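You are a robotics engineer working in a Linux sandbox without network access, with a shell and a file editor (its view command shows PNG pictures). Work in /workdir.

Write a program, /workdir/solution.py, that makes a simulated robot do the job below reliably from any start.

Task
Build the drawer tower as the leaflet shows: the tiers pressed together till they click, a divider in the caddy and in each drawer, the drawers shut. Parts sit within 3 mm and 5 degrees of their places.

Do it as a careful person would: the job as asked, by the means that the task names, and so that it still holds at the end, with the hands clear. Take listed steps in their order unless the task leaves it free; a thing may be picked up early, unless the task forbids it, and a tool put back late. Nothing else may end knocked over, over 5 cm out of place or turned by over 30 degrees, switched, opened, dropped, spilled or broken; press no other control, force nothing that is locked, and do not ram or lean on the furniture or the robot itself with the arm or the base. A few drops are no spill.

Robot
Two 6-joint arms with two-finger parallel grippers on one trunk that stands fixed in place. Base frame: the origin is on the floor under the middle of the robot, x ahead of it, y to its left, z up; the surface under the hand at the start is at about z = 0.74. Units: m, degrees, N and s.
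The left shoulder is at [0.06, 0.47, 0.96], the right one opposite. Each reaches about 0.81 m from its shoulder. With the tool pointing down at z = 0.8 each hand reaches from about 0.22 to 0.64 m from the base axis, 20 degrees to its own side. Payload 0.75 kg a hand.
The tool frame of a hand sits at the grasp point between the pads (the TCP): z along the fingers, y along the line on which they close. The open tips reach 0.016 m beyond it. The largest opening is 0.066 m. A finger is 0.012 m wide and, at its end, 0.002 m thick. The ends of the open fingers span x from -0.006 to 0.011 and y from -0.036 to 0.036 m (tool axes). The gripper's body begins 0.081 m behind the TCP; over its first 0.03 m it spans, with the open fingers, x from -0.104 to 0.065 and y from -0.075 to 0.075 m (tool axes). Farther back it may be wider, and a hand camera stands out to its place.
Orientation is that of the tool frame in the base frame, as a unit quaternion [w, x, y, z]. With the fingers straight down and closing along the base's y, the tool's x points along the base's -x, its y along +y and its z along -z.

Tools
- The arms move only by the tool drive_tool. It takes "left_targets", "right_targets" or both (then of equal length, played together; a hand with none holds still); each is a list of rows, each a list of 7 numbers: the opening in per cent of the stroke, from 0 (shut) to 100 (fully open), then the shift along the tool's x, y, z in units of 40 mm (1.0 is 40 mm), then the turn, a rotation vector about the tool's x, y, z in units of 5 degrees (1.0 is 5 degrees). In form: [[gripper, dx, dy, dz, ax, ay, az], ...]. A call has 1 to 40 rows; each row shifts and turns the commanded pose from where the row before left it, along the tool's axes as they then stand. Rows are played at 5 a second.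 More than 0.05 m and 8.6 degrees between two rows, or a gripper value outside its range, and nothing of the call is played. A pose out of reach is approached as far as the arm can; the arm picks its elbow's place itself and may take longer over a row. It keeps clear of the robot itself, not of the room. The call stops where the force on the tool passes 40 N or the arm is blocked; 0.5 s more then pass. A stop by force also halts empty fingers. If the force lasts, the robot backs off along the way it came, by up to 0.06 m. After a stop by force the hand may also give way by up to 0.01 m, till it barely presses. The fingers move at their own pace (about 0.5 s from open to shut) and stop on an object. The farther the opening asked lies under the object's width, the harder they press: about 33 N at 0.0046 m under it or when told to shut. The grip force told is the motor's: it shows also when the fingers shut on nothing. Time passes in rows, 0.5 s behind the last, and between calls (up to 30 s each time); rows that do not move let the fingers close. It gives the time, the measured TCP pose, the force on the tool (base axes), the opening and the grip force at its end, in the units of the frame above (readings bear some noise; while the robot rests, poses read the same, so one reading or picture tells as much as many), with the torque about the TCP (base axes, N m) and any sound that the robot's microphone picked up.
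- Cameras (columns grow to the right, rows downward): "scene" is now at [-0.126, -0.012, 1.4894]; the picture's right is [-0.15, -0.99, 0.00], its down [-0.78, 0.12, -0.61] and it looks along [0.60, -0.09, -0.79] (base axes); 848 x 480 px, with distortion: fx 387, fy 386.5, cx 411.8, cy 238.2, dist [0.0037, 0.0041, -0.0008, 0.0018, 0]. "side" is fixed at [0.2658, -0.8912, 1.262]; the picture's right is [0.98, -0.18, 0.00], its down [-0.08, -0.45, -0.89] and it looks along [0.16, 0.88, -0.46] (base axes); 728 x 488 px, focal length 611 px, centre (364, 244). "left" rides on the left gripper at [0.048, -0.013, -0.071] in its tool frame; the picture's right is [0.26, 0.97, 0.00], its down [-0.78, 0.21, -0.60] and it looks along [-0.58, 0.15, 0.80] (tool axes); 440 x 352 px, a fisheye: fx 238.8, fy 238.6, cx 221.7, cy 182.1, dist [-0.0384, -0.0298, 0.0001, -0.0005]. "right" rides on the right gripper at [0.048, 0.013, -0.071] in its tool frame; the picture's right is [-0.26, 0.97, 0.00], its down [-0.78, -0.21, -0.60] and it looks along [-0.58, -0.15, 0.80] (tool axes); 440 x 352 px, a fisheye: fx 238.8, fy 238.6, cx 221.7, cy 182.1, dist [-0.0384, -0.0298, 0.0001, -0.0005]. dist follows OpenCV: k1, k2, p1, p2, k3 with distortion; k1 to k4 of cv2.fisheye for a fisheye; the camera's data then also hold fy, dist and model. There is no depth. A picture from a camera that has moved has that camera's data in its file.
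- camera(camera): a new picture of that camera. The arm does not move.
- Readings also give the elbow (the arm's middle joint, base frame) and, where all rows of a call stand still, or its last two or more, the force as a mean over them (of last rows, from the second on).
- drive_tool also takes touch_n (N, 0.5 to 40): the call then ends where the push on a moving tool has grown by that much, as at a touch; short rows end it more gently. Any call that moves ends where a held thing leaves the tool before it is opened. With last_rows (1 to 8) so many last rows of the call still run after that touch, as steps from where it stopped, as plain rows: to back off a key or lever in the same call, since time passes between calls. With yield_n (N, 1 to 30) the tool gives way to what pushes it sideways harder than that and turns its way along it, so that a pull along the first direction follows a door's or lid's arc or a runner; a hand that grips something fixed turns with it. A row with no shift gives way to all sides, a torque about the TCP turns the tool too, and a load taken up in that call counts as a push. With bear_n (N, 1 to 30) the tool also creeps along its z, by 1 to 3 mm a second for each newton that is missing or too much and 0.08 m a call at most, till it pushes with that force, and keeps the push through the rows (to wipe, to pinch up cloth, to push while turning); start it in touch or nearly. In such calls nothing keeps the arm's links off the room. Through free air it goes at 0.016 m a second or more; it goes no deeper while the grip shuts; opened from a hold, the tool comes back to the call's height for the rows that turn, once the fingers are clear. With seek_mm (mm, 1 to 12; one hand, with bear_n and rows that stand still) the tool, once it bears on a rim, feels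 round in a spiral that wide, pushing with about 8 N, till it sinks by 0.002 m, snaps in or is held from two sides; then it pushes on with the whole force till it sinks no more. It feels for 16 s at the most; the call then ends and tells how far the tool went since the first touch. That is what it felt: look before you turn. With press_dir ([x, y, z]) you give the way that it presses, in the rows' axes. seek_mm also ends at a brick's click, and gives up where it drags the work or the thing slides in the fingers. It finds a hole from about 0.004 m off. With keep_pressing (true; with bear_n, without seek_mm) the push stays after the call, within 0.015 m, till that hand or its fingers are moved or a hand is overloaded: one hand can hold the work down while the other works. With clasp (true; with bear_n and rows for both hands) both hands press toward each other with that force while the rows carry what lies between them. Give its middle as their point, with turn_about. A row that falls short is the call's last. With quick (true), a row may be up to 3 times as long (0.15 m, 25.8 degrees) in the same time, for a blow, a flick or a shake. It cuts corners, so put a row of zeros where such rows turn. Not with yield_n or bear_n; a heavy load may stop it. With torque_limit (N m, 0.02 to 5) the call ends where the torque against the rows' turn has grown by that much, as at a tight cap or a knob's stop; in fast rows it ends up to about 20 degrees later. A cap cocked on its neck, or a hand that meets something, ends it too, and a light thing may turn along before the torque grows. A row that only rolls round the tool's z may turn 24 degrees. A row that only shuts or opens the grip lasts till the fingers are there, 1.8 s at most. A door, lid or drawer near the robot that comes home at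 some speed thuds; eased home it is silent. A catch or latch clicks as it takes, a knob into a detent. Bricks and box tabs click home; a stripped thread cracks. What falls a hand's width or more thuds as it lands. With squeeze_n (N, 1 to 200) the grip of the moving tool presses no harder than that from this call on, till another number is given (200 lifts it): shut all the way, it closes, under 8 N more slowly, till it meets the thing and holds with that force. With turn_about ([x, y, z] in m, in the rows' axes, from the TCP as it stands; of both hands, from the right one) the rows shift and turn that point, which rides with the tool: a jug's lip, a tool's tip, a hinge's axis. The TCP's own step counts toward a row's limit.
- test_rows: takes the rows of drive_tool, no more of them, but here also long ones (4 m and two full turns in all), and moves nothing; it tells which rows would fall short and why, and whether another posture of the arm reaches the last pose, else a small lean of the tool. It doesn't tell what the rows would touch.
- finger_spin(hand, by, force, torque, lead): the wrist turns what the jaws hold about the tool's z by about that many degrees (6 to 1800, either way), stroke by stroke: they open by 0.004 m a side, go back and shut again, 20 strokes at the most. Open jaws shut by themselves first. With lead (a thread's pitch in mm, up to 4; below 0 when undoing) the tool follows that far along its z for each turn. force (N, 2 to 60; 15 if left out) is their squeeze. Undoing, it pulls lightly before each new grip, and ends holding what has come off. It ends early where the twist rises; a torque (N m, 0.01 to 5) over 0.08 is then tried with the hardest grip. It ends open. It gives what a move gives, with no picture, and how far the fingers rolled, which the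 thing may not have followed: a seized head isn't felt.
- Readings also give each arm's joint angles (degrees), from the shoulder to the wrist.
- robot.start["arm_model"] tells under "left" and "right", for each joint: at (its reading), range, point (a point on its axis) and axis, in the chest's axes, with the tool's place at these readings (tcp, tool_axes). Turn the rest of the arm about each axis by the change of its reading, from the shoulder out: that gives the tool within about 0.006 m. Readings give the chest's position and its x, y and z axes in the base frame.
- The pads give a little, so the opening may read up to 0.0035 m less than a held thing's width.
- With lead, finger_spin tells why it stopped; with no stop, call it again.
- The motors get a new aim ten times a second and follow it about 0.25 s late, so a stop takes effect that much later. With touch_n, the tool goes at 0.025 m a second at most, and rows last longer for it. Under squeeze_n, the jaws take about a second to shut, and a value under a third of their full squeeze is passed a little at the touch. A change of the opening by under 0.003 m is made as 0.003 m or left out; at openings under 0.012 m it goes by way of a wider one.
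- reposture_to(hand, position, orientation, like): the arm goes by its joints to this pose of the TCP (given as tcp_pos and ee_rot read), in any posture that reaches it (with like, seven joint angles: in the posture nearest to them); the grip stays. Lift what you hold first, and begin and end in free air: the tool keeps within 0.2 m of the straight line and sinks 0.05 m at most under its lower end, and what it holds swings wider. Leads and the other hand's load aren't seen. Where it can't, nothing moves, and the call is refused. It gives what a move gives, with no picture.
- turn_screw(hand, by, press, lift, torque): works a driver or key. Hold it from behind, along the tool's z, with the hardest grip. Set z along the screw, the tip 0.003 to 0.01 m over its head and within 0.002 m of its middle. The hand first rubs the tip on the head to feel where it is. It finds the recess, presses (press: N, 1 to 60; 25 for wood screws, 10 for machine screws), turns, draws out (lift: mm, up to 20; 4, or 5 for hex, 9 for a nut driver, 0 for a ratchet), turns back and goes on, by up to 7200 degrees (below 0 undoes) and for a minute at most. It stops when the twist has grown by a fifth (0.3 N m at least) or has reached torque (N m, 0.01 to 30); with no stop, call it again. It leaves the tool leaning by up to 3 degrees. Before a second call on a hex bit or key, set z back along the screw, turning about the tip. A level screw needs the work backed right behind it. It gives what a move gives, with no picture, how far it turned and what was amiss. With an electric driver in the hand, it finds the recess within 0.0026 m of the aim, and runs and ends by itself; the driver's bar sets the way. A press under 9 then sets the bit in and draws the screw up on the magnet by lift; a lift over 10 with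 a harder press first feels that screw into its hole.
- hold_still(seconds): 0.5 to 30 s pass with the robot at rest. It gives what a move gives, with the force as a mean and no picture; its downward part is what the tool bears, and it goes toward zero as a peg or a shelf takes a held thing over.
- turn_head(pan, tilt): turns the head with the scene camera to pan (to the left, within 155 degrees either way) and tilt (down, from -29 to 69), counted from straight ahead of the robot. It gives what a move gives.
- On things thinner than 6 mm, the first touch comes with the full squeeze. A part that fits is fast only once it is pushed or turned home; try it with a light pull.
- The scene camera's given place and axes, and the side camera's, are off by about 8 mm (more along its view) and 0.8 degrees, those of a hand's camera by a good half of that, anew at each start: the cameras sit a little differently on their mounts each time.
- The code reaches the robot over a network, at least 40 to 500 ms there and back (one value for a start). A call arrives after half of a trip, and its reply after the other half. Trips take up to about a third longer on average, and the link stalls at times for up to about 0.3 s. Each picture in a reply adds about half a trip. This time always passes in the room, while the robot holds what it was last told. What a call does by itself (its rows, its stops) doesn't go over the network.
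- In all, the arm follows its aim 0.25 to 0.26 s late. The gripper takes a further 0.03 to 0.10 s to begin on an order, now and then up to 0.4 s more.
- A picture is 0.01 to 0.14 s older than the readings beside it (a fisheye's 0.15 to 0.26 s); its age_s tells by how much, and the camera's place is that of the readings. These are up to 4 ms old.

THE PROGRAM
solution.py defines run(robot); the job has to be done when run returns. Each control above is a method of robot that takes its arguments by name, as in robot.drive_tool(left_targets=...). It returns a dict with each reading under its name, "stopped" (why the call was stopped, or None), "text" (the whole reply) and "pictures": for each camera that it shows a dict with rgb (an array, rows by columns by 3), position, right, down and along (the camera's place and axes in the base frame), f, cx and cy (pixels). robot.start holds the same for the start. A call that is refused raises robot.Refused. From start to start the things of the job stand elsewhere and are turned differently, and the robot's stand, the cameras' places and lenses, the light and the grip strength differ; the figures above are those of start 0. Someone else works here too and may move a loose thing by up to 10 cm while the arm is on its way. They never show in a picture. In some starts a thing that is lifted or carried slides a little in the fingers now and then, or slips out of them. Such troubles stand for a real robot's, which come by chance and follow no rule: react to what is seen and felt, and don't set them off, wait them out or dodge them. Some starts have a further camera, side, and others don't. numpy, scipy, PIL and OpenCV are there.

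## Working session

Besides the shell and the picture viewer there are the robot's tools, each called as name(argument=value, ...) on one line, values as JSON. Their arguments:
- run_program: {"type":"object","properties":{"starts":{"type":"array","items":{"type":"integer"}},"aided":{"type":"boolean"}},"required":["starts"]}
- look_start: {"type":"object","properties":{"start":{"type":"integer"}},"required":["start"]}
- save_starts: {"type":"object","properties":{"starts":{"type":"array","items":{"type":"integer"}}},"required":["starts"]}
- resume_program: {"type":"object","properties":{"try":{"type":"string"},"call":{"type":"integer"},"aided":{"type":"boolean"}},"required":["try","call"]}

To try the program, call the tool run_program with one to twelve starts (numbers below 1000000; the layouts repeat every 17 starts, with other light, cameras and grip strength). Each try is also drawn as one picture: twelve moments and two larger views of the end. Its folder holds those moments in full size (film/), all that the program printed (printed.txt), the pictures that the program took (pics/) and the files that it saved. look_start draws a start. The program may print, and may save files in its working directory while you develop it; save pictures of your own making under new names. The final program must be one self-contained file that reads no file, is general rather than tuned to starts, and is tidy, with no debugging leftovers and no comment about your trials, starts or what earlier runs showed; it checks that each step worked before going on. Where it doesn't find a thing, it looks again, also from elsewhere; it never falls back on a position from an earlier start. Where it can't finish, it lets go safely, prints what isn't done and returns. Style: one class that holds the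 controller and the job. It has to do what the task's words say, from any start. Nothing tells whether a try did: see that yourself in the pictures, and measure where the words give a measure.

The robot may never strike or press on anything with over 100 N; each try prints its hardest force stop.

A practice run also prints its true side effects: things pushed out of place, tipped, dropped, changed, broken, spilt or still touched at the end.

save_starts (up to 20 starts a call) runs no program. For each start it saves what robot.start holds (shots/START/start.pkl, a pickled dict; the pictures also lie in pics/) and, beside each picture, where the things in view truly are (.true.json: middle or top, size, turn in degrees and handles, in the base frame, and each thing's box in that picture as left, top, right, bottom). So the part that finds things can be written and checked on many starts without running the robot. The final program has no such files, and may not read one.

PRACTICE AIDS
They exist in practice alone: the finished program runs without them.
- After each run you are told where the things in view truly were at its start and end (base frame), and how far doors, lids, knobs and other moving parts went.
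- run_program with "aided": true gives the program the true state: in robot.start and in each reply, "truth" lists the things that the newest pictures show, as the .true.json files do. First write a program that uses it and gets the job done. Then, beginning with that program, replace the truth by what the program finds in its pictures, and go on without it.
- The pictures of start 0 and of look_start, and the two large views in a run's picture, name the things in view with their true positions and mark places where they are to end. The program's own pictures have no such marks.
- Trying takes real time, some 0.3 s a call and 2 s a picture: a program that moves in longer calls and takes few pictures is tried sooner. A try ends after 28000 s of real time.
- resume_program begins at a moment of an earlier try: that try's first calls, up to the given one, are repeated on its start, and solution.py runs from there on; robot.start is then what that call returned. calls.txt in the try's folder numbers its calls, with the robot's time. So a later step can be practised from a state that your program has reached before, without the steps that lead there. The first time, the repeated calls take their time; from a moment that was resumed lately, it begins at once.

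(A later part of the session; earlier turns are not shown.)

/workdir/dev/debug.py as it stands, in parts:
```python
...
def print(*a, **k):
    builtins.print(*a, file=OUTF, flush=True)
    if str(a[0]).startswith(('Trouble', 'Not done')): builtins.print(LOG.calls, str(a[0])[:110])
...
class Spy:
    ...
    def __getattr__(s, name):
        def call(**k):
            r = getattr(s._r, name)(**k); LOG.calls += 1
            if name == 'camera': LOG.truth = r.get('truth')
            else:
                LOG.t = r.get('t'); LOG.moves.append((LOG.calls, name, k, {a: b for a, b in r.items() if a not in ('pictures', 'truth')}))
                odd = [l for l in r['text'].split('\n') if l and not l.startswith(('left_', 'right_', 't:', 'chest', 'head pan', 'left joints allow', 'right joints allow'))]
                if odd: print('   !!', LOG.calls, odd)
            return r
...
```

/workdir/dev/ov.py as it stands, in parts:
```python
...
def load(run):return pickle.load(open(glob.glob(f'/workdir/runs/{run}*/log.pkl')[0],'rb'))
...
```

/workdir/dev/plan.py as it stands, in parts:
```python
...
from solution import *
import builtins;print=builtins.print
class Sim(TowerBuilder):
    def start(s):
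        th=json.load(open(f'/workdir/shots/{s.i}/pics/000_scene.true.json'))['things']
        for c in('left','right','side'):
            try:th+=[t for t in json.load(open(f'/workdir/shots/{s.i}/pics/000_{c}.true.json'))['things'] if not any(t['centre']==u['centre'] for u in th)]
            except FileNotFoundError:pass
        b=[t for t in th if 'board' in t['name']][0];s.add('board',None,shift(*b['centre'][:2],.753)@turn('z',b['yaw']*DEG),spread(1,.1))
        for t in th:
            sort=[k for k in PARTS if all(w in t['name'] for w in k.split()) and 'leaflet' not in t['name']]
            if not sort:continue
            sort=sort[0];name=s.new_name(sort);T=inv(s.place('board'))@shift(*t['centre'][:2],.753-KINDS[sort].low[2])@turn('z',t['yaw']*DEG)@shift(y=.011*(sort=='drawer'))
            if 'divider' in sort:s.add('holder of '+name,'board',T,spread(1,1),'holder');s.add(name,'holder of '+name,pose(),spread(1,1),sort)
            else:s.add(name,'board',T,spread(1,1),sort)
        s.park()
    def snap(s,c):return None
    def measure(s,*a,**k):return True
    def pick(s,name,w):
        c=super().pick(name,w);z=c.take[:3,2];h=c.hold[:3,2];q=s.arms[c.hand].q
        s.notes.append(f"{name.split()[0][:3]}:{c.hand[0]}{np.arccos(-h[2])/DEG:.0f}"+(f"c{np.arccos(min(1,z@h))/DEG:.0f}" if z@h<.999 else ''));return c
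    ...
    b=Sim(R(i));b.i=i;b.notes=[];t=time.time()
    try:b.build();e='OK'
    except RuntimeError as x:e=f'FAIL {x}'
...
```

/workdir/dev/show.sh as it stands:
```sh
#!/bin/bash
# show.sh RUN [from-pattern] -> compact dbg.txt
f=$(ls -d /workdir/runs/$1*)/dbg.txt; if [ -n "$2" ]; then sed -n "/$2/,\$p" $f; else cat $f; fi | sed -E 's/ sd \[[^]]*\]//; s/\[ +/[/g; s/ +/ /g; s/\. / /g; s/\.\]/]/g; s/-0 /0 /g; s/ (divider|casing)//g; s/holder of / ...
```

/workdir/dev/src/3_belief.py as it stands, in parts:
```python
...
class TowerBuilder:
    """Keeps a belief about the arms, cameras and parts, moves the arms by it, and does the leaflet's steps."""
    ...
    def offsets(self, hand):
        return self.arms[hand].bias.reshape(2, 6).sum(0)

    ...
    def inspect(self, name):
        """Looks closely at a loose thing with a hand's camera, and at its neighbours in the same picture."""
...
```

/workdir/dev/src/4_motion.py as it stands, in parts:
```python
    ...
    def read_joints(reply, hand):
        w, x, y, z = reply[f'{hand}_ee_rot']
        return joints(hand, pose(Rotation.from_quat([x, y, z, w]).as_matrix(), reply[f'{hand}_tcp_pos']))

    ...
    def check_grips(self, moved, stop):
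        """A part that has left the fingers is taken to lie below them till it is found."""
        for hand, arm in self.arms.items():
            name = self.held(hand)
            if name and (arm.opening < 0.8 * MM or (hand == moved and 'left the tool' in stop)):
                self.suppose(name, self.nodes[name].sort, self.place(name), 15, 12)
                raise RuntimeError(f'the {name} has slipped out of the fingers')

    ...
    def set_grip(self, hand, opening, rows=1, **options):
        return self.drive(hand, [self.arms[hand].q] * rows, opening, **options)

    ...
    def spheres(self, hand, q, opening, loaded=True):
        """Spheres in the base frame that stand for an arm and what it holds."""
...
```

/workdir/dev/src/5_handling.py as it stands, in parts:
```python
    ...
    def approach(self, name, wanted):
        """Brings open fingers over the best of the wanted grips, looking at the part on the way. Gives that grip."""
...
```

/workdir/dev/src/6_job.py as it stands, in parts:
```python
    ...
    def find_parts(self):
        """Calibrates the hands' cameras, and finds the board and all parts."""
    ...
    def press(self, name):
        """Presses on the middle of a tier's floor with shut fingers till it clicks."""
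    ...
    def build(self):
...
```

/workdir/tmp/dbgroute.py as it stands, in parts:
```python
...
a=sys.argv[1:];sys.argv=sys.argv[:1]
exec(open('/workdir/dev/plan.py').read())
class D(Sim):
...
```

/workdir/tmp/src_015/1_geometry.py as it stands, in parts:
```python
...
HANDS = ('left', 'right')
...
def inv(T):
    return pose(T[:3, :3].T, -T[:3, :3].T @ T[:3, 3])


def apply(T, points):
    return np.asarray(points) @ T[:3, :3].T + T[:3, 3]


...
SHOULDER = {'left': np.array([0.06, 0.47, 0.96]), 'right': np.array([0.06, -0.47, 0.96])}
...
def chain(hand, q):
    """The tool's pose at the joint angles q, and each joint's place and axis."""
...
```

```bash
cd /workdir && df -h . | tail -1; du -sh runs; python - <<'E'
p='dev/plan.py'; s=open(p).read()
s=s.replace("def start(s)","def find_parts(s)")
s=s.replace("    def measure(s,*a,**k):return True\n","    def measure(s,*a,**k):return 1\n    def check_grips(s,*a):pass\n    def set_grip(s,hand,o,*a,**k):r=super().set_grip(hand,o,*a,**k);r[hand+'_opening']=max(r[hand+'_opening'],.002);return r\n    def press(s,name):\n        try:super().press(name)\n        except RuntimeError as x:\n            if 'click' not in str(x):raise\n    def inspect(s,name):s.nodes[name].sure=True;return True\n")
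s=s.replace("def pick(s,name,w):\n        c=super().pick(name,w)","def approach(s,name,w):\n        c=super().approach(name,w)")
s=s.replace("try:b.build();e='OK'","try:b.build();e=f'done {b.done} troubles {b.troubles}'")
s=s.replace("import builtins;print=builtins.print","import builtins,solution;print=builtins.print;solution.print=lambda *a:'>>>' in a[0] or print(*a)")
open(p,'w').write(s)
E
cat dev/fake.py | head -30; mkdir -p tmp/p && cd tmp/p && timeout 500 python ../../dev/plan.py 1 2>&1 | tail -20
```

```text
/dev/vda        252G  2.0G   80G   3% /
330M	runs
"""Kinematic fake robot: only the start's pictures; used to catch errors offline."""
import sys,pickle,os,numpy as np
sys.path.insert(0,'/workdir');os.chdir('/workdir/tmp')
import solution as S
class R:
    Refused=ValueError
    def __init__(s,i):
        s.start=pickle.load(open(f'/workdir/shots/{i}/start.pkl','rb'));s.r=dict(s.start);s.r['stopped']=None;s.r['text']=''
        s.T={h:S.chain(h,S.TowerBuilder.read_joints(s.start,h))[0] for h in S.HANDS};s.q={h:S.joints(h,s.T[h]) for h in S.HANDS}
    def drive_tool(s,**k):
        for h in S.HANDS:
            for row in k.get(h+'_targets',[]):
                d=np.array(row[1:])*S.spread(40,5);assert np.linalg.norm(d[:3])<.05 and np.linalg.norm(d[3:])<8.6*S.DEG and 0<=row[0]<=100,row
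                s.T[h]=S.nudge(s.T[h],d);a=S.joints(h,s.T[h])-S.SAG;s.q[h]=np.clip(s.q[h],a-S.SLACK,a+S.SLACK);s.r[h+'_opening']=row[0]/100*.066
            T=S.chain(h,s.q[h])[0];q=S.Rotation.from_matrix(T[:3,:3]).as_quat();s.r[h+'_tcp_pos']=T[:3,3];s.r[h+'_ee_rot']=q[[3,0,1,2]]
        return dict(s.r)
    def camera(s,camera):return s.start
    def turn_head(s,**k):return dict(s.r)
    def hold_still(s,**k):return dict(s.r)
if __name__=='__main__':S.run(R(sys.argv[1]))
1 tea:r0 whi:r0 SITE 0.38 0.00 180; dra:l0 [-45,40,21] pur:l10 [-0,40,25] pin:r0 [0,50,21] dra:l0 [-45,40,21] pur:l20 [15,40,21] tea:r0 [0,50,21] dra:l0 dra:l0 [-45,40,21] pur:l20c15 [-0,40,25] cad:r0 [0,40,19] yel:r20 [-0,40,25] done 13 troubles 0 24s
```

```bash
cd /workdir && (cd tmp/p && nohup python ../../dev/plan.py 0 2 3 4 5 6 7 8 9 10 11 12 13 14 15 16 > ../plan.txt 2>&1 &) ; sleep 3
```

```text
(no output)
```

run_program(starts=[1], aided=true)

```text
start 1: the program ran to its end; ended at 364 s after 184 calls; force stops 2, the hardest at 40 N; side effects: tower board is still touched; picture: runs/016_start1/film.png
truly, at the start (base frame, m): small cream drawer middle [0.367, 0.158, 0.773], turned 152.0 degrees; low purple divider middle [0.518, 0.12, 0.767], turned -100.0 degrees; small cream drawer middle [0.428, 0.347, 0.773], turned 65.0 degrees; low purple divider middle [0.565, 0.111, 0.767], turned -100.0 degrees; small cream drawer middle [0.593, 0.277, 0.773], turned 61.0 degrees; low purple divider middle [0.612, 0.103, 0.767], turned -100.0 degrees; tall yellow divider middle [0.512, -0.194, 0.776], turned -100.0 degrees; pink casing middle [0.318, -0.393, 0.776], turned -155.0 degrees; teal casing middle [0.338, -0.044, 0.778], turned -107.0 degrees; white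 brush caddy middle [0.513, -0.393, 0.786], turned 35.0 degrees; grey work board middle [0.451, -0.026, 0.752], turned -100.0 degrees; white casing middle [0.495, -0.034, 0.778], turned -100.0 degrees
truly, at the end (base frame, m): small cream drawer middle [0.382, 0.026, 0.781], turned -177.0 degrees; low purple divider middle [0.515, 0.121, 0.767], turned -100.0 degrees; small cream drawer middle [0.424, 0.348, 0.773], turned 65.0 degrees; low purple divider middle [0.563, 0.113, 0.767], turned -100.0 degrees; small cream drawer middle [0.589, 0.279, 0.773], turned 62.0 degrees; low purple divider middle [0.61, 0.105, 0.767], turned -100.0 degrees; tall yellow divider middle [0.511, -0.193, 0.776], turned -100.0 degrees; pink casing middle [0.318, -0.393, 0.776], turned -155.0 degrees; teal casing middle [0.341, -0.14, 0.779], turned -90.0 degrees; white brush caddy middle [0.513, -0.392, 0.786], turned 35.0 degrees; grey work board middle [0.449, -0.025, 0.752], turned -100.0 degrees; white casing middle [0.384, 0.013, 0.778], turned -177.0 degrees; drawer tower leaflet middle [0.846, -0.028, 0.873], turned -109.0 degrees; towel middle [0.87, 0.357, 0.766], its own corners [[0.859, 0.265, 0.743], [0.93, 0.341, 0.743], [0.942, 0.458, 0.743], [0.804, 0.29, 0.773]], 20% lying open
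142 Trouble: the left arm stopped: stopped in row 2 (left hand): the force on the tool passed its limit at 40 N (t
145 Trouble: the left arm stopped: stopped in row 3 (left hand): the force on the tool passed its limit at 40 N (t
167 Trouble: the fingers have missed the purple divider 2.
169 Trouble: the left arm stopped: stopped in row 5 (left hand): the held thing left the tool; the commanded pose 
184 Trouble: the fingers have missed the purple divider 2.
184 Not done: the divider in the white casing, the pink casing on the white casing, the drawer in the pink casing,
```

```bash
cd /workdir && dev/show.sh 016 | grep -E 'lead' | tr '\n' ';'; echo; W=200 dev/show.sh 016 'add_divider' | head -60; cat tmp/plan.txt
```

```text
 lead pink 0.09 flipped; lead pink 0.16 ; lead caddy 0.48 ; lead drawer 3 0.16 ; lead drawer 2 0.24 ; lead drawer 1 0.28 ; lead teal 0.10 ; lead teal 0.14 ; lead white 0.09 ; lead white 0.12 ;
== add_divider ['white']: call 141 t 260.0
 !! 142 ['stops so far: 1, the hardest at 40 N', 'stopped in row 2 (left hand): the force on the tool passed its limit at 40 N (the readings are from after the stop) (hand on the other arm); the comma
Trouble: the left arm stopped: stopped in row 2 (left hand): the force on the tool passed its limit at 40 N (the readings are from after the stop) (hand on the other arm); the commanded pose is now th
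- c142 get_clear []
 !! 143 ['stops so far: 1, the hardest at 40 N']
 !! 144 ['stops so far: 1, the hardest at 40 N']
 !! 145 ['stops so far: 2, the hardest at 40 N', 'stopped in row 3 (left hand): the force on the tool passed its limit at 40 N (the readings are from after the stop) (hand on the other arm); the comma
Trouble: the left arm stopped: stopped in row 3 (left hand): the force on the tool passed its limit at 40 N (the readings are from after the stop) (hand on the other arm); the commanded pose is now th
- c145 get_clear []
 !! 146 ['stops so far: 2, the hardest at 40 N']
 !! 147 ['stops so far: 2, the hardest at 40 N']
 !! 148 ['stops so far: 2, the hardest at 40 N']
 !! 149 ['stops so far: 2, the hardest at 40 N']
 c150 p40 f116 scene caddy: ok 0.76/51 s0 [0 0.1 0 0.1 0 0 ] T [1.5 3.6 -0.4] 0.4 0.7/0
 c150 p40 f117 scene teal: ok 0.68/50 s1 [-0.4 -0.3 0.5 0 0 -0.1] T [-0.7 0.6 -0.3] 0.6 0.0/0
 c150 p40 f118 scene pink: ok 0.71/54 s3 [-0.1 -0.3 0.2 0.1 0.3 0.1] T [3.8 1.3 -0.5] 1.3 9.9/10
 c150 p40 f119 scene drawer 2: ok 0.64/47 s0 [0.2 -0.1 -0.2 0 0 0 ] T [-3.3 6.9 0.2] 0.8 0.1/0
 c150 p40 f120 scene drawer 3: ok 0.66/54 s0 [0 0 0 0.1 0 0 ] T [-3.9 6.3 -0.2] 0.5 0.5/0
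- c150 find ['white']
- c150 inspect ['white']
 !! 151 ['stops so far: 2, the hardest at 40 N']
 c152 p41 f121 right white: ok 0.52/86 0.52/87 s22 [-9 0.9 0.8 -0.8 0.5 3.5] T [-5.8 -28 0.7] 0.8 0.4/0
 !! 153 ['stops so far: 2, the hardest at 40 N']
 c154 p42 f123 right white: ok 0.36/111 0.53/117 s37 [-5 -12.7 0.1 -0.3 0.5 -0.4] T [-3.6 -17.1 0.7] 0.4 0.5/0
 !! 155 ['stops so far: 2, the hardest at 40 N']
 c156 p43 f125 right white: ok 0.47/118 0.83/105 s66 [-2.2 -18.9 -0.1 0.2 -0.1 0.4] T [-2.3 0.8 0.8] 0.7 0.3/0
- c156 fit_divider ['drawer 1']
- c156 pick ['purple 2']
 !! 157 ['stops so far: 2, the hardest at 40 N']
 c158 p44 f127 left purple 2: ok 0.81/21 s2 [0.6 4.8 -3.1 1.2 -0.2 0.6] T [2.1 5.5 0.8] 0.2 0.8/0
 !! 159 ['stops so far: 2, the hardest at 40 N']
 c160 p45 f128 left purple 2: ok 0.61/43 s0 [-0.9 0.5 0.1 0.2 0 0.1] T [2.1 5.3 0.8] 0.3 1.0/0
 !! 161 ['stops so far: 2, the hardest at 40 N']
 !! 162 ['stops so far: 2, the hardest at 40 N']
 !! 163 ['stops so far: 2, the hardest at 40 N']
 !! 164 ['stops so far: 2, the hardest at 40 N']
 !! 165 ['stops so far: 2, the hardest at 40 N']
 !! 166 ['stops so far: 2, the hardest at 40 N']
 !! 167 ['stops so far: 2, the hardest at 40 N']
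Trouble: the fingers have missed the purple 2.
- c167 get_clear []
 !! 168 ['stops so far: 2, the hardest at 40 N']
 !! 169 ['stops so far: 2, the hardest at 40 N', 'stopped in row 5 (left hand): the held thing left the tool; the commanded pose is now the measured one']
Trouble: the left arm stopped: stopped in row 5 (left hand): the held thing left the tool; the commanded pose is now the measured one.
- c169 get_clear []
 !! 170 ['stops so far: 2, the hardest at 40 N']
 !! 171 ['stops so far: 2, the hardest at 40 N']
 c172 p46 f129 scene caddy: ok 0.75/51 s10 [0.2 0.3 0 0.1 0 0.1] T [1 3.5 -0.4] 0.6 0.7/0
 c172 p46 f130 scene teal: ok 0.72/50 s4 [-0.3 -0.4 0.2 0 0 0 ] T [-0.5 0.8 -0.3] 0.6 0.1/0
 c172 p46 f131 scene pink: ok 0.72/54 s2 [-0.1 -0.2 0.2 0 0.2 0.1] T [3.5 1.5 -0.5] 1.5 10.1/9
 c172 p46 f132 scene drawer 2: ok 0.60/47 s22 [0.2 0.5 -0.3 0 0 0 ] T [-0.6 5.4 0.1] -0.2 0.1/0
 c172 p46 f133 scene drawer 3: ok 0.64/51 s44 [-0.1 0.2 0 0 0 0 ] T [-0.9 5.5 -0.2] 0.6 0.5/0
- c172 find ['white']
- c172 inspect ['white']
 !! 173 ['stops so far: 2, the hardest at 40 N']
 c174 p47 f134 left white: ok 0.76/96 s3 [-2.1 -2.6 -0.3 0.1 0.2 -0.2] T [0.1 0.9 0.8] 0.6 0.2/0
- c174 inspect ['purple 2']
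 !! 175 ['stops so far: 2, the hardest at 40 N']
 c176 p48 f135 left purple 2: ok 0.76/23 s1 [1.2 3.4 -1.6 0.2 0 0.3] T [5.1 4.1 0.7] 0.5 0.8/0
 c176 p48 f136 left purple 1: ok 0.75/15 s0 [0 0.8 0.7 0 0 0 ] T [5.7 4.3 0.7] 0.5 0.2/0
0 whi:r0 SITE 0.35 0.00 170; dra:l0 [-45,40,21] pur:l0 [-0,40,25] pin:r0 [0,50,21] dra:l0 [-45,40,21] pur:l10 [-0,40,25] tea:r0 [0,50,21] dra:l0 [-45,40,21] pur:l30c7 [15,40,19] cad:r0 [0,40,19] yel:r20 [-0,40,25] done 13 troubles 0 26s
2 dra:r20 whi:r0 SITE 0.38 -0.01 170; dra:r0 dra:l10 [30,40,21] pur:l10 [-0,40,25] pin:r0 [0,50,21] dra:l0 [-45,40,21] pur:l20c8 [15,40,21] tea:r0 [-0,50,21] dra:l0 [-45,40,21] pur:l20c23 [15,40,21] cad:r0 [0,40,19] yel:r20 [-0,40,25] done 13 troubles 0 30s
3 tea:r0 whi:l10 SITE 0.36 -0.00 180; dra:l0 [-45,40,21] pur:l0 [-0,40,25] pin:r0 [0,50,21] dra:l0 [-45,40,21] pur:l0 [-0,40,25] tea:r0 [-0,50,21] dra:l0 [-0,40,25] pur:l10 [-0,40,25] cad:r0 [-15,40,21] yel:r20 [-0,40,25] done 13 troubles 0 28s
4 tea:r10 whi:l20 SITE 0.42 -0.00 180; dra:l0 [-45,40,21] pur:l10 [-0,40,25] pin:r0 [0,50,21] dra:l0 [-45,40,21] pur:l20 [15,40,21] tea:r0 [-0,50,21] dra:l0 [-45,40,21] pur:l20c15 [15,40,21] cad:r10 [0,40,19] yel:r30 [-45,40,21] done 13 troubles 0 18s
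5 tea:r0 whi:l10 SITE 0.36 -0.02 180; dra:l0 [-45,40,21] pur:l10 [-0,40,25] pin:r0 [0,50,21] dra:l0 [-45,40,21] pur:l10 [-0,40,25] tea:r0 [0,50,21] dra:l0 [-45,40,21] pur:l20 [-0,40,25] cad:r20 [0,40,19] yel:r10 [-0,40,25] done 13 troubles 0 27s
6 tea:r0 whi:l10 SITE 0.38 -0.00 180; dra:l0 [-45,40,21] pur:l0 [-0,40,25] pin:r0 [0,50,21] dra:l0 [-45,40,21] pur:l10 [-0,40,25] tea:r10 [15,50,21] dra:l0 [-45,40,21] pur:l20 [15,40,21] cad:r0 [0,40,19] yel:r20 [-0,40,25] done 13 troubles 0 24s
7 dra:l0 whi:l10 SITE 0.36 0.03 180; dra:l0 [-45,40,21] pur:l0 [0,40,25] pin:r0 [0,50,21] dra:l0 [-45,40,21] pur:l0 [-0,40,25] tea:r0 [0,50,21] dra:l0 [-45,40,21] pur:l10 [-0,40,25] cad:r0 [0,40,19] yel:r30 [-15,40,21] done 13 troubles 0 23s
8 tea:r0 whi:l10 SITE 0.41 -0.00 180; dra:l0 [-45,40,21] pur:l10 [-0,40,25] pin:r10 [0,50,21] dra:l0 [-45,40,21] pur:l10 [-0,40,25] tea:r0 [-0,50,21] dra:l10 [15,50,25] pur:l20 [-0,40,25] cad:r10 [0,40,19] yel:r30 [-15,40,21] done 13 troubles 0 20s
9 whi:l10 SITE 0.41 0.01 180; dra:l0 [-0,40,25] pur:l10 [0,40,25] pin:r0 [0,50,21] dra:l0 [-45,40,21] pur:l10 [-0,40,25] tea:r0 [-0,50,21] dra:l0 [-45,40,21] pur:l20c8 [-0,40,25] cad:r0 [0,40,19] yel:r30 [-15,40,21] done 13 troubles 0 19s
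10 tea:r0 dra:r20 whi:l20 SITE 0.41 -0.00 180; dra:r20 dra:l10 [-0,40,25] pur:l10 [-0,40,25] pin:r0 [0,50,21] dra:l0 [-45,40,21] pur:l10 [-0,40,25] tea:r0 [-0,50,21] dra:l10 [-0,40,25] pur:l20c8 [-0,40,25] cad:r0 [0,40,19] yel:r30 [-15,40,21] done 13 troubles 0 28s
Trouble: there is no way to take the purple divider 3.
Trouble: there is no way to take the purple divider 3.
Trouble: there is no way to take the purple divider 3.
Trouble: there is no way to take the purple divider 3.
Trouble: there is no way to take the purple divider 3.
Not done: the divider in the teal casing, the caddy on the teal casing, the divider in the caddy, the last look.
11 tea:r0 whi:r10 SITE 0.41 -0.02 180; dra:l0 [-45,40,21] pur:l20 [15,40,21] pin:r0 [0,50,21] dra:l0 [-45,40,21] pur:l20c15 [-0,40,25] tea:r0 [0,50,21] dra:l0 [-45,40,21] done 9 troubles 5 24s
Trouble: there is no way to bring the drawer 1 to a free place.
Traceback (most recent call last):
  File "/workdir/tmp/p/../../dev/plan.py", line 39, in <module>
    try:b.build();e=f'done {b.done} troubles {b.troubles}'
        ~~~~~~~^^
  File "/workdir/solution.py", line 1598, in build
    while self.done < len(steps) and self.attempt(*steps[self.done][1:]):
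                                     ~~~~~~~~~~~~^^^^^^^^^^^^^^^^^^^^^^^
  File "/workdir/solution.py", line 1581, in attempt
    self.review()
    ~~~~~~~~~~~^^
  File "/workdir/solution.py", line 893, in review
    if not self.nodes[name].sure and not (self.inspect(name) if 'divider' in name else self.find(name)):
                                                                                       ~~~~~~~~~^^^^^^
  File "/workdir/solution.py", line 874, in find
    camera = self.place(pic.camera)
                        ^^^^^^^^^^
AttributeError: 'NoneType' object has no attribute 'camera'
```

View /workdir/runs/016_start1/film.png

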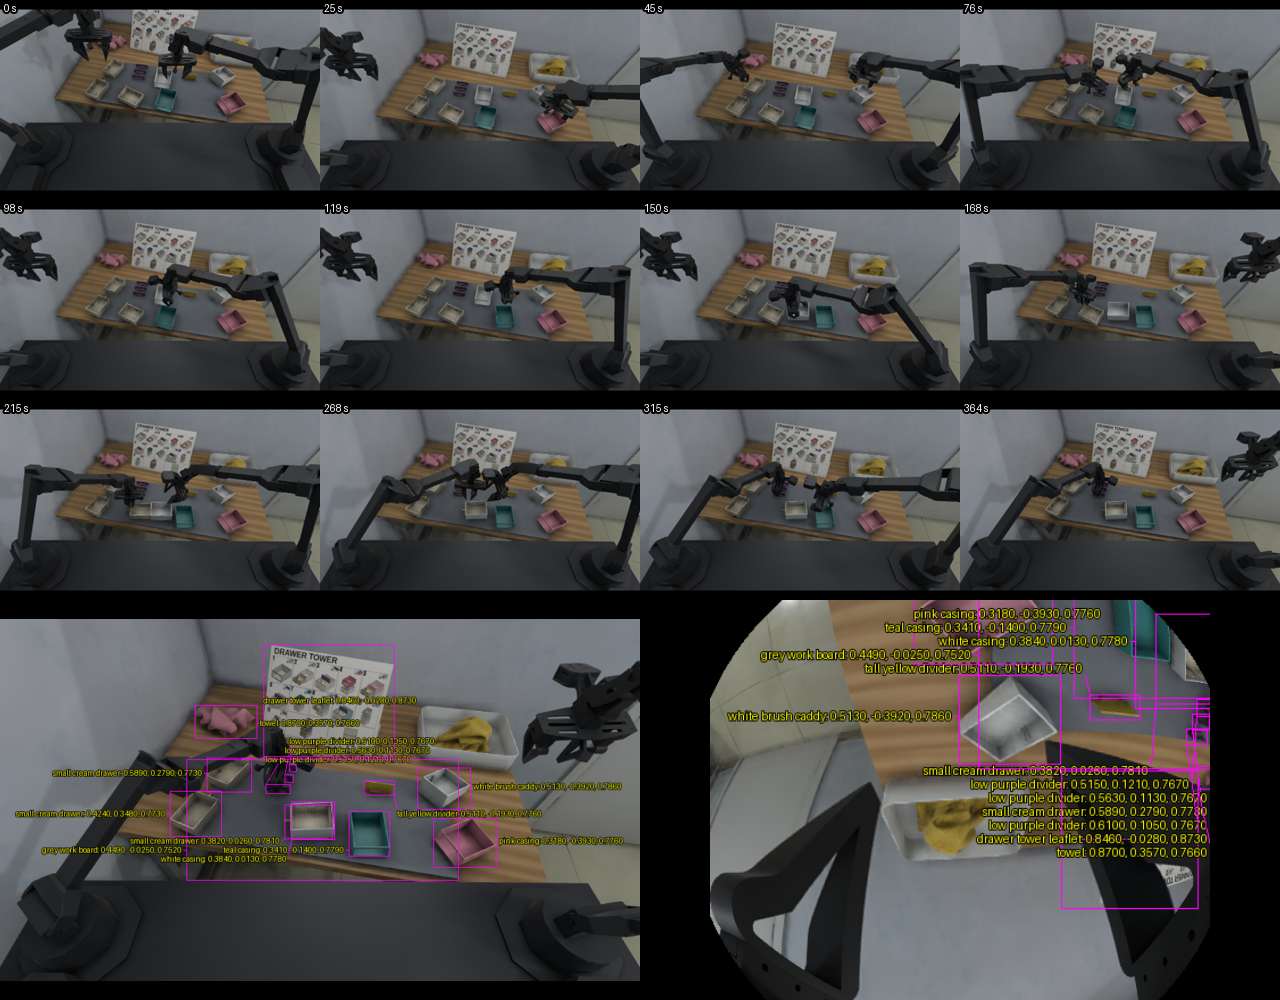

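```bash
cd /workdir && sed -i "s/'left joints allow', 'right joints allow'/'left joints allow', 'right joints allow', 'stops so far'/" dev/debug.py && cat > dev/moves.py <<'E'
"""moves.py RUN a b -> readings of the moves between two calls"""
import pickle,glob,sys,numpy as np
np.set_printoptions(precision=0,suppress=True,linewidth=200)
L=pickle.load(open(sorted(glob.glob(f'/workdir/runs/{sys.argv[1]}*/log.pkl'))[0],'rb'))
for c,n,k,r in L['moves']:
    if int(sys.argv[2])<=c<=int(sys.argv[3]):
        h='left' if 'left_targets' in k else 'right'; q=np.array(r[h+'_joint angles'])[[0,1,3,4,5,6]]
        print(c,h[0],len(k.get(h+'_targets',[])),*[f'{a}={b}' for a,b in k.items() if 'targets' not in a],np.array(r[h+'_tcp_pos'])*1e3,q,'o',round(r[h+'_opening']*1e3,1),'F',np.array(r[h+'_force']),r.get('heard') or '',(r['stopped'] or '')[:30])
E
python dev/moves.py 016 100 169 | sed 's/\. / /g;s/\.\]/]/g;s/  */ /g' | awk 'NR<4 || $1>128'; dev/show.sh 016 | grep -B12 'add_divider' | head -14
```

```text
100 l 1 [404 173 795] [41 33 96 -1 50 39] o 2.1 F [ 9 -8 -7] 
102 l 1 [402 170 795] [41 33 96 0 49 38] o 2.1 F [ 7 -7 -6] 
103 l 1 [404 170 795] [41 33 96 -0 49 39] o 2.1 F [ 6 -5 -7] 
130 l 1 [403 59 792] [50 47 69 -0 62 48] o 16.2 F [ 2 -3 2] 
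131 l 6 [402 60 841] [50 42 68 -0 69 48] o 16.2 F [ 1 -3 -6] 
132 l 1 [400 47 842] [52 43 65 -1 69 49] o 54.2 F [-8 12 1] 
133 l 6 [399 46 799] [52 47 67 -1 63 49] o 54.2 F [-0 0 4] 
134 l 4 [403 40 799] [52 49 62 -1 67 50] o 26.0 F [-11 15 1] 
135 l 1 [403 39 799] [52 50 62 -1 67 50] o 26.0 F [-10 16 0] 
136 l 1 [403 39 799] [52 50 62 -1 67 50] o 26.0 F [-4 12 0] 
137 l 1 [404 39 799] [52 50 61 -1 68 50] o 26.0 F [-10 19 -0] 
138 l 1 [404 39 799] [52 50 61 -1 68 50] o 26.0 F [-8 17 -1] 
139 l 5 [403 38 799] [52 50 61 -1 68 50] o 3.8 F [-7 17 -2] 
140 l 1 [403 38 798] [52 50 61 -1 67 50] o 19.7 F [ 5 2 -1] 
141 l 6 [396 44 804] [52 50 60 -1 72 51] o 19.7 F [ 17 -15 -24] 
142 l 33 [394 46 803] [52 50 61 -1 72 51] o 19.7 F [-6 8 -1] stopped in row 2 (left hand): 
143 l 1 [394 46 803] [52 50 61 -1 72 51] o 19.7 F [-7 9 -1] 
144 l 6 [396 52 826] [52 50 57 -2 79 51] o 19.7 F [ -4 6 -19] 
145 l 34 [397 58 822] [51 50 58 -2 79 50] o 19.7 F [-7 10 -1] stopped in row 3 (left hand): 
146 l 1 [397 58 822] [51 50 58 -2 79 50] o 19.7 F [-8 12 -2] 
147 l 6 [399 47 872] [52 49 48 -2 89 50] o 19.7 F [-4 6 -3] 
148 l 34 [ 325 441 1074] [ 7 -27 115 -1 78 8] o 19.7 F [ 8 -1 5] 
149 r 27 [ 324 -444 1087] [ 6 -28 113 -1 79 6] o 65.9 F [8 2 4] 
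151 r 26 [381 -83 896] [ 44 25 90 21 52 -70] o 65.9 F [-9 -8 2] 
153 r 13 [415 -56 909] [ 44 42 56 14 82 -98] o 65.9 F [-12 -12 -1] 
155 r 21 [346 -73 899] [ 53 16 105 4 31 -21] o 65.9 F [ 7 11 -4] 
157 l 37 [522 113 843] [ 38 57 39 0 83 -65] o 65.9 F [-17 12 -1] 
159 l 2 [521 114 812] [ 38 58 44 -1 78 -64] o 65.9 F [ 1 -2 4] 
161 l 1 [519 112 805] [ 38 58 44 0 77 -64] o 27.9 F [ 2 -1 4] 
162 l 4 [518 114 779] [ 38 60 46 -0 73 -64] o 27.9 F [-3 3 4] 
163 l 1 [518 111 783] [ 38 60 45 0 74 -64] o 27.9 F [-17 14 2] 
164 l 1 [520 113 778] [ 38 60 46 -1 73 -64] o 27.9 F [ 3 -1 4] 
165 l 1 [518 111 783] [ 38 60 45 -0 75 -64] o 27.9 F [-15 12 4] 
166 l 1 [518 114 774] [ 38 60 46 -1 73 -64] o 27.9 F [ 7 -5 1] 
167 l 1 squeeze_n=200 [518 115 774] [ 38 60 46 -1 73 -63] o 19.3 F [10 -9 4] 
168 l 1 [518 115 774] [ 38 60 46 -1 73 -63] o 19.3 F [12 -9 3] 
169 l 5 [519 114 817] [ 38 57 44 -1 78 -63] o 16.4 F [-11 8 -2] stopped in row 5 (left hand): 
 c125 p37 f107 right white: ok 0.86/64 s0 [0.1 -0.1 0.2 0 0 -0.1] T [-0.7 2 0.6] 0.7 0.1/0
 c125 p37 f108 right drawer 1: ok 0.56/52 0.58/60 s10 [0.1 -1.9 0.5 0.3 0.5 -0.1] T [-1.6 2.6 -0.5] 0.7 0.5/1
> c125 rel [-0.6 -104 2.5 0.1 0.4 0 ] off [1 -0.9 -1.1]
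 c127 p38 f110 right white: ok 0.85/60 s0 [0.3 -0.2 0 0 0 0.2] T [0.2 1.9 0.6] -0.1 0.1/0
 c127 p38 f111 right drawer 1: ok 0.60/72 0.59/71 s4 [0 0.2 -0.2 0.5 0.6 -0.1] T [-0.8 2 -0.5] -0.1 0.8/1
> c127 rel [1.1 -60.3 2.5 0.5 0.4 0 ] off [1.1 -0.3 -1.1]
 c129 p39 f113 right white: ok 0.88/52 s0 [-0.5 0 0 0 0 -0.1] T [-0.1 1.8 0.6] 0.8 0.1/0
 c129 p39 f114 right drawer 1: ok 0.65/75 0.61/60 s2 [-0.7 0.9 0.7 0.4 -0.8 0.4] T [0.4 1.8 -1.3] 0.9 0.6/0
> c129 rel [-1.1 -22.3 2.6 -0.1 -0.7 0.1] off [-0.5 0 -1.9]
- c129 release ['drawer 1', 'white']
- c131 shut ['white']
 !! 141 ['left hand out of reach, approached as far as the arm can: row 5 (row 5: the arm would meet the other arm; short by 0.007 m and 0.0 degrees)']
== add_divider ['white']: call 141 t 260.0
```

```bash
cd /workdir && cat > tmp/cl.py <<'E'
import sys,pickle,glob,numpy as np
sys.path.insert(0,'tmp'); from core import *
np.set_printoptions(precision=0,suppress=True)
L=pickle.load(open(glob.glob('runs/016*/log.pkl')[0],'rb'))
b=TowerBuilder.__new__(TowerBuilder); b.__dict__.update(pickle.load(open('runs/016_start1/state_141.pkl','rb')))
for c,n,k,r in L['moves']:
    if 128<=c<=147:
        S={h:b.spheres(h,b.read_joints(r,h),r[h+'_opening'],False) for h in HANDS}
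        d=cdist(S['left'][:,:3],S['right'][:,:3])-S['left'][:,3:]-S['right'][:,3]
        i,j=np.unravel_index(d.argmin(),d.shape)
        T={h:chain(h,b.read_joints(r,h)+b.offsets(h))[0] for h in HANDS}
        print(c,round(d.min()*1e3),apply(inv(T['left']),S['left'][i,:3])*1e3,apply(inv(T['right']),S['right'][j,:3])*1e3,np.array(r['right_tcp_pos'])*1e3,np.array(r['right_force']))
E
python tmp/cl.py; ls runs/016*/film; python -c "
import cv2,glob
a=[cv2.imread(glob.glob(f'/workdir/runs/016_start1/film/{k}*')[0]) for k in ('08','09')];print(a[0].shape)
h,w=a[0].shape[:2]
cv2.imwrite('/workdir/tmp/ov.png',cv2.hconcat([cv2.resize(x[int(h*.2):int(h*.7),int(w*.3):int(w*.7)],None,fx=2.2,fy=2.2,interpolation=cv2.INTER_CUBIC)*1 for x in a])//1*1)
import numpy as np
i=cv2.imread('/workdir/tmp/ov.png');cv2.imwrite('/workdir/tmp/ov.png',(255*(i/255)**.55).astype('uint8'))"
```

```text
128 18 [   0.  -72. -110.] [  0. -33.  15.] [380. -44. 908.] [-8. -8.  1.]
130 17 [   0.  -72. -110.] [  0. -33.  15.] [380. -44. 908.] [-7. -8.  2.]
131 24 [-25. -72. -84.] [ -3. -42.  -3.] [380. -44. 908.] [-7. -7.  2.]
132 13 [  -0.    0. -200.] [ -86.  -15. -100.] [380. -44. 908.] [-7. -8.  2.]
133 10 [ -25.  -72. -110.] [ -2. -40.   3.] [380. -44. 908.] [-8. -7.  1.]
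134 5 [   0.  -72. -110.] [ -1. -33.   9.] [382. -46. 908.] [-7. -9.  3.]
135 5 [   0.  -72. -110.] [ -1. -33.   9.] [383. -46. 908.] [ -7. -10.   1.]
136 5 [   0.  -72. -110.] [ -1. -33.   9.] [383. -46. 908.] [ -8. -10.   3.]
137 5 [   0.  -72. -110.] [ -1. -33.   9.] [384. -47. 908.] [ -7. -10.   2.]
138 5 [   0.  -72. -110.] [ -1. -33.   9.] [384. -46. 908.] [ -8. -10.   3.]
139 5 [ -25.  -72. -110.] [ -2. -40.   3.] [384. -47. 908.] [-8. -9.  3.]
140 5 [ -25.  -72. -110.] [ -2. -40.   3.] [384. -47. 908.] [ -7. -11.   2.]
141 4 [ -25.  -72. -110.] [ -1. -38.   9.] [382. -44. 910.] [-5. -8.  6.]
142 3 [ -25.  -72. -110.] [ -1. -38.   9.] [382. -43. 909.] [4. 2. 1.]
143 3 [ -25.  -72. -110.] [ -1. -38.   9.] [382. -44. 909.] [3. 3. 1.]
144 3 [ -25.  -72. -110.] [ -1. -38.   9.] [386. -42. 925.] [-2. -4. 12.]
145 9 [ -25.  -72. -110.] [ -2. -40.   3.] [385. -42. 917.] [-1.  1. -3.]
146 9 [ -25.  -72. -110.] [ -2. -40.   3.] [385. -43. 917.] [ 0.  0. -3.]
147 -1 [   0.    0. -200.] [ -86.  -15. -100.] [387. -44. 918.] [-0. -0. -2.]
00_0s.png
01_25s.png
02_45s.png
03_76s.png
04_98s.png
05_119s.png
06_150s.png
07_168s.png
08_215s.png
09_268s.png
10_315s.png
11_364s.png
(400, 640, 3)
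```

View /workdir/tmp/ov.png

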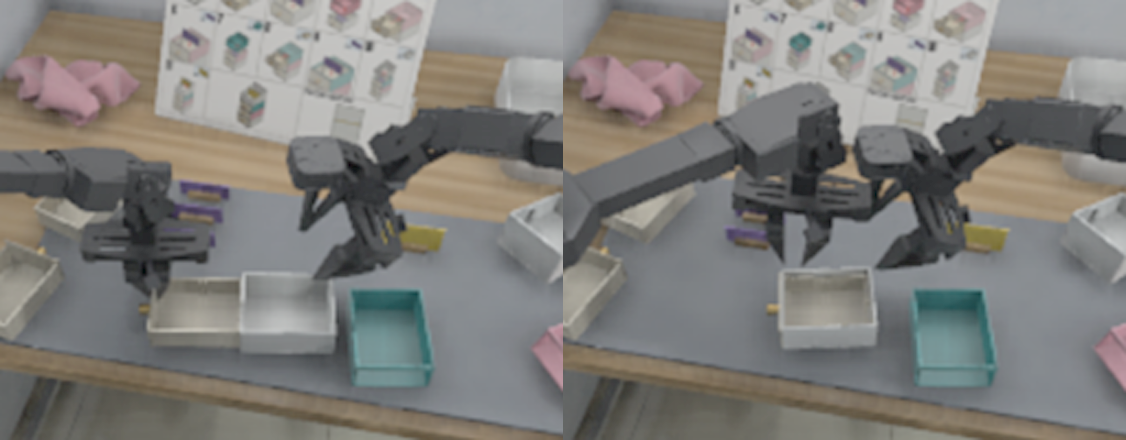

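```bash
cd /workdir && python - <<'E'
import json,sys,numpy as np
sys.path.insert(0,'tmp'); from core import *
for i in range(17):
    th=json.load(open(f'shots/{i}/pics/000_scene.true.json'))['things']
    for c in('left','right','side'):
        try:th+=[t for t in json.load(open(f'shots/{i}/pics/000_{c}.true.json'))['things'] if not any(t['centre']==u['centre'] for u in th)]
        except FileNotFoundError:pass
    b=[t for t in th if 'board' in t['name']][0]
    p=max((t for t in th if 'purple' in t['name']),key=lambda t:t['centre'][0])
    d=lambda t:[round(float(np.linalg.norm(np.array(t['centre'][:2])-SHOULDER[h][:2])),3) for h in HANDS]
    far=max((t for t in th if any(w in t['name'] for w in('casing','caddy','cream'))),key=lambda t:min(d(t)))
    print(i,b['centre'][:2],b['yaw'],'purple',p['centre'][:2],d(p),far['name'][-12:],far['centre'][:2],far['yaw'],d(far))
E
```

```text
0 [0.43, -0.02] -102.0 purple [0.595, 0.104] [0.648, 0.785] white casing [0.474, -0.029] -102.0 [0.648, 0.605]
1 [0.451, -0.026] -100.0 purple [0.612, 0.103] [0.663, 0.796] white casing [0.495, -0.034] -100.0 [0.666, 0.616]
2 [0.46, -0.038] -104.0 purple [0.629, 0.08] [0.69, 0.791] white casing [0.504, -0.049] -104.0 [0.683, 0.612]
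3 [0.435, 0.055] -87.0 purple [0.562, 0.217] [0.562, 0.851]  brush caddy [0.632, -0.264] -169.0 [0.931, 0.608]
4 [0.507, 0.016] -92.0 purple [0.649, 0.165] [0.663, 0.866] white casing [0.552, 0.014] -92.0 [0.671, 0.69]
5 [0.452, 0.082] -98.0 purple [0.607, 0.218] [0.602, 0.879] white casing [0.496, 0.076] -98.0 [0.588, 0.699]
6 [0.463, 0.035] -93.0 purple [0.608, 0.182] [0.619, 0.852] white casing [0.508, 0.033] -93.0 [0.626, 0.674]
7 [0.45, 0.022] -89.0 purple [0.583, 0.18] [0.598, 0.834] white casing [0.495, 0.023] -89.0 [0.624, 0.657]
8 [0.481, 0.042] -87.0 purple [0.61, 0.203] [0.611, 0.869] white casing [0.526, 0.044] -87.0 [0.631, 0.694]
9 [0.488, 0.022] -89.0 purple [0.621, 0.179] [0.632, 0.858] white casing [0.533, 0.023] -89.0 [0.651, 0.683]
10 [0.495, 0.025] -90.0 purple [0.631, 0.18] [0.64, 0.865] white casing [0.54, 0.025] -90.0 [0.655, 0.69]
11 [0.493, -0.032] -102.0 purple [0.658, 0.092] [0.707, 0.821] white casing [0.537, -0.041] -102.0 [0.699, 0.642]
12 [0.499, -0.011] -97.0 purple [0.654, 0.126] [0.686, 0.841] white casing [0.544, -0.016] -97.0 [0.686, 0.664]
13 [0.437, -0.01] -99.0 purple [0.595, 0.122] [0.638, 0.798] white casing [0.481, -0.017] -99.0 [0.644, 0.618]
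14 [0.43, -0.027] -98.0 purple [0.586, 0.108] [0.639, 0.782] white casing [0.475, -0.033] -98.0 [0.652, 0.603]
15 [0.469, 0.023] -100.0 purple [0.63, 0.153] [0.652, 0.844] white casing [0.513, 0.016] -100.0 [0.641, 0.664]
16 [0.377, 0.071] -88.0 purple [0.507, 0.232] [0.506, 0.832] white casing [0.422, 0.073] -88.0 [0.537, 0.653]
```

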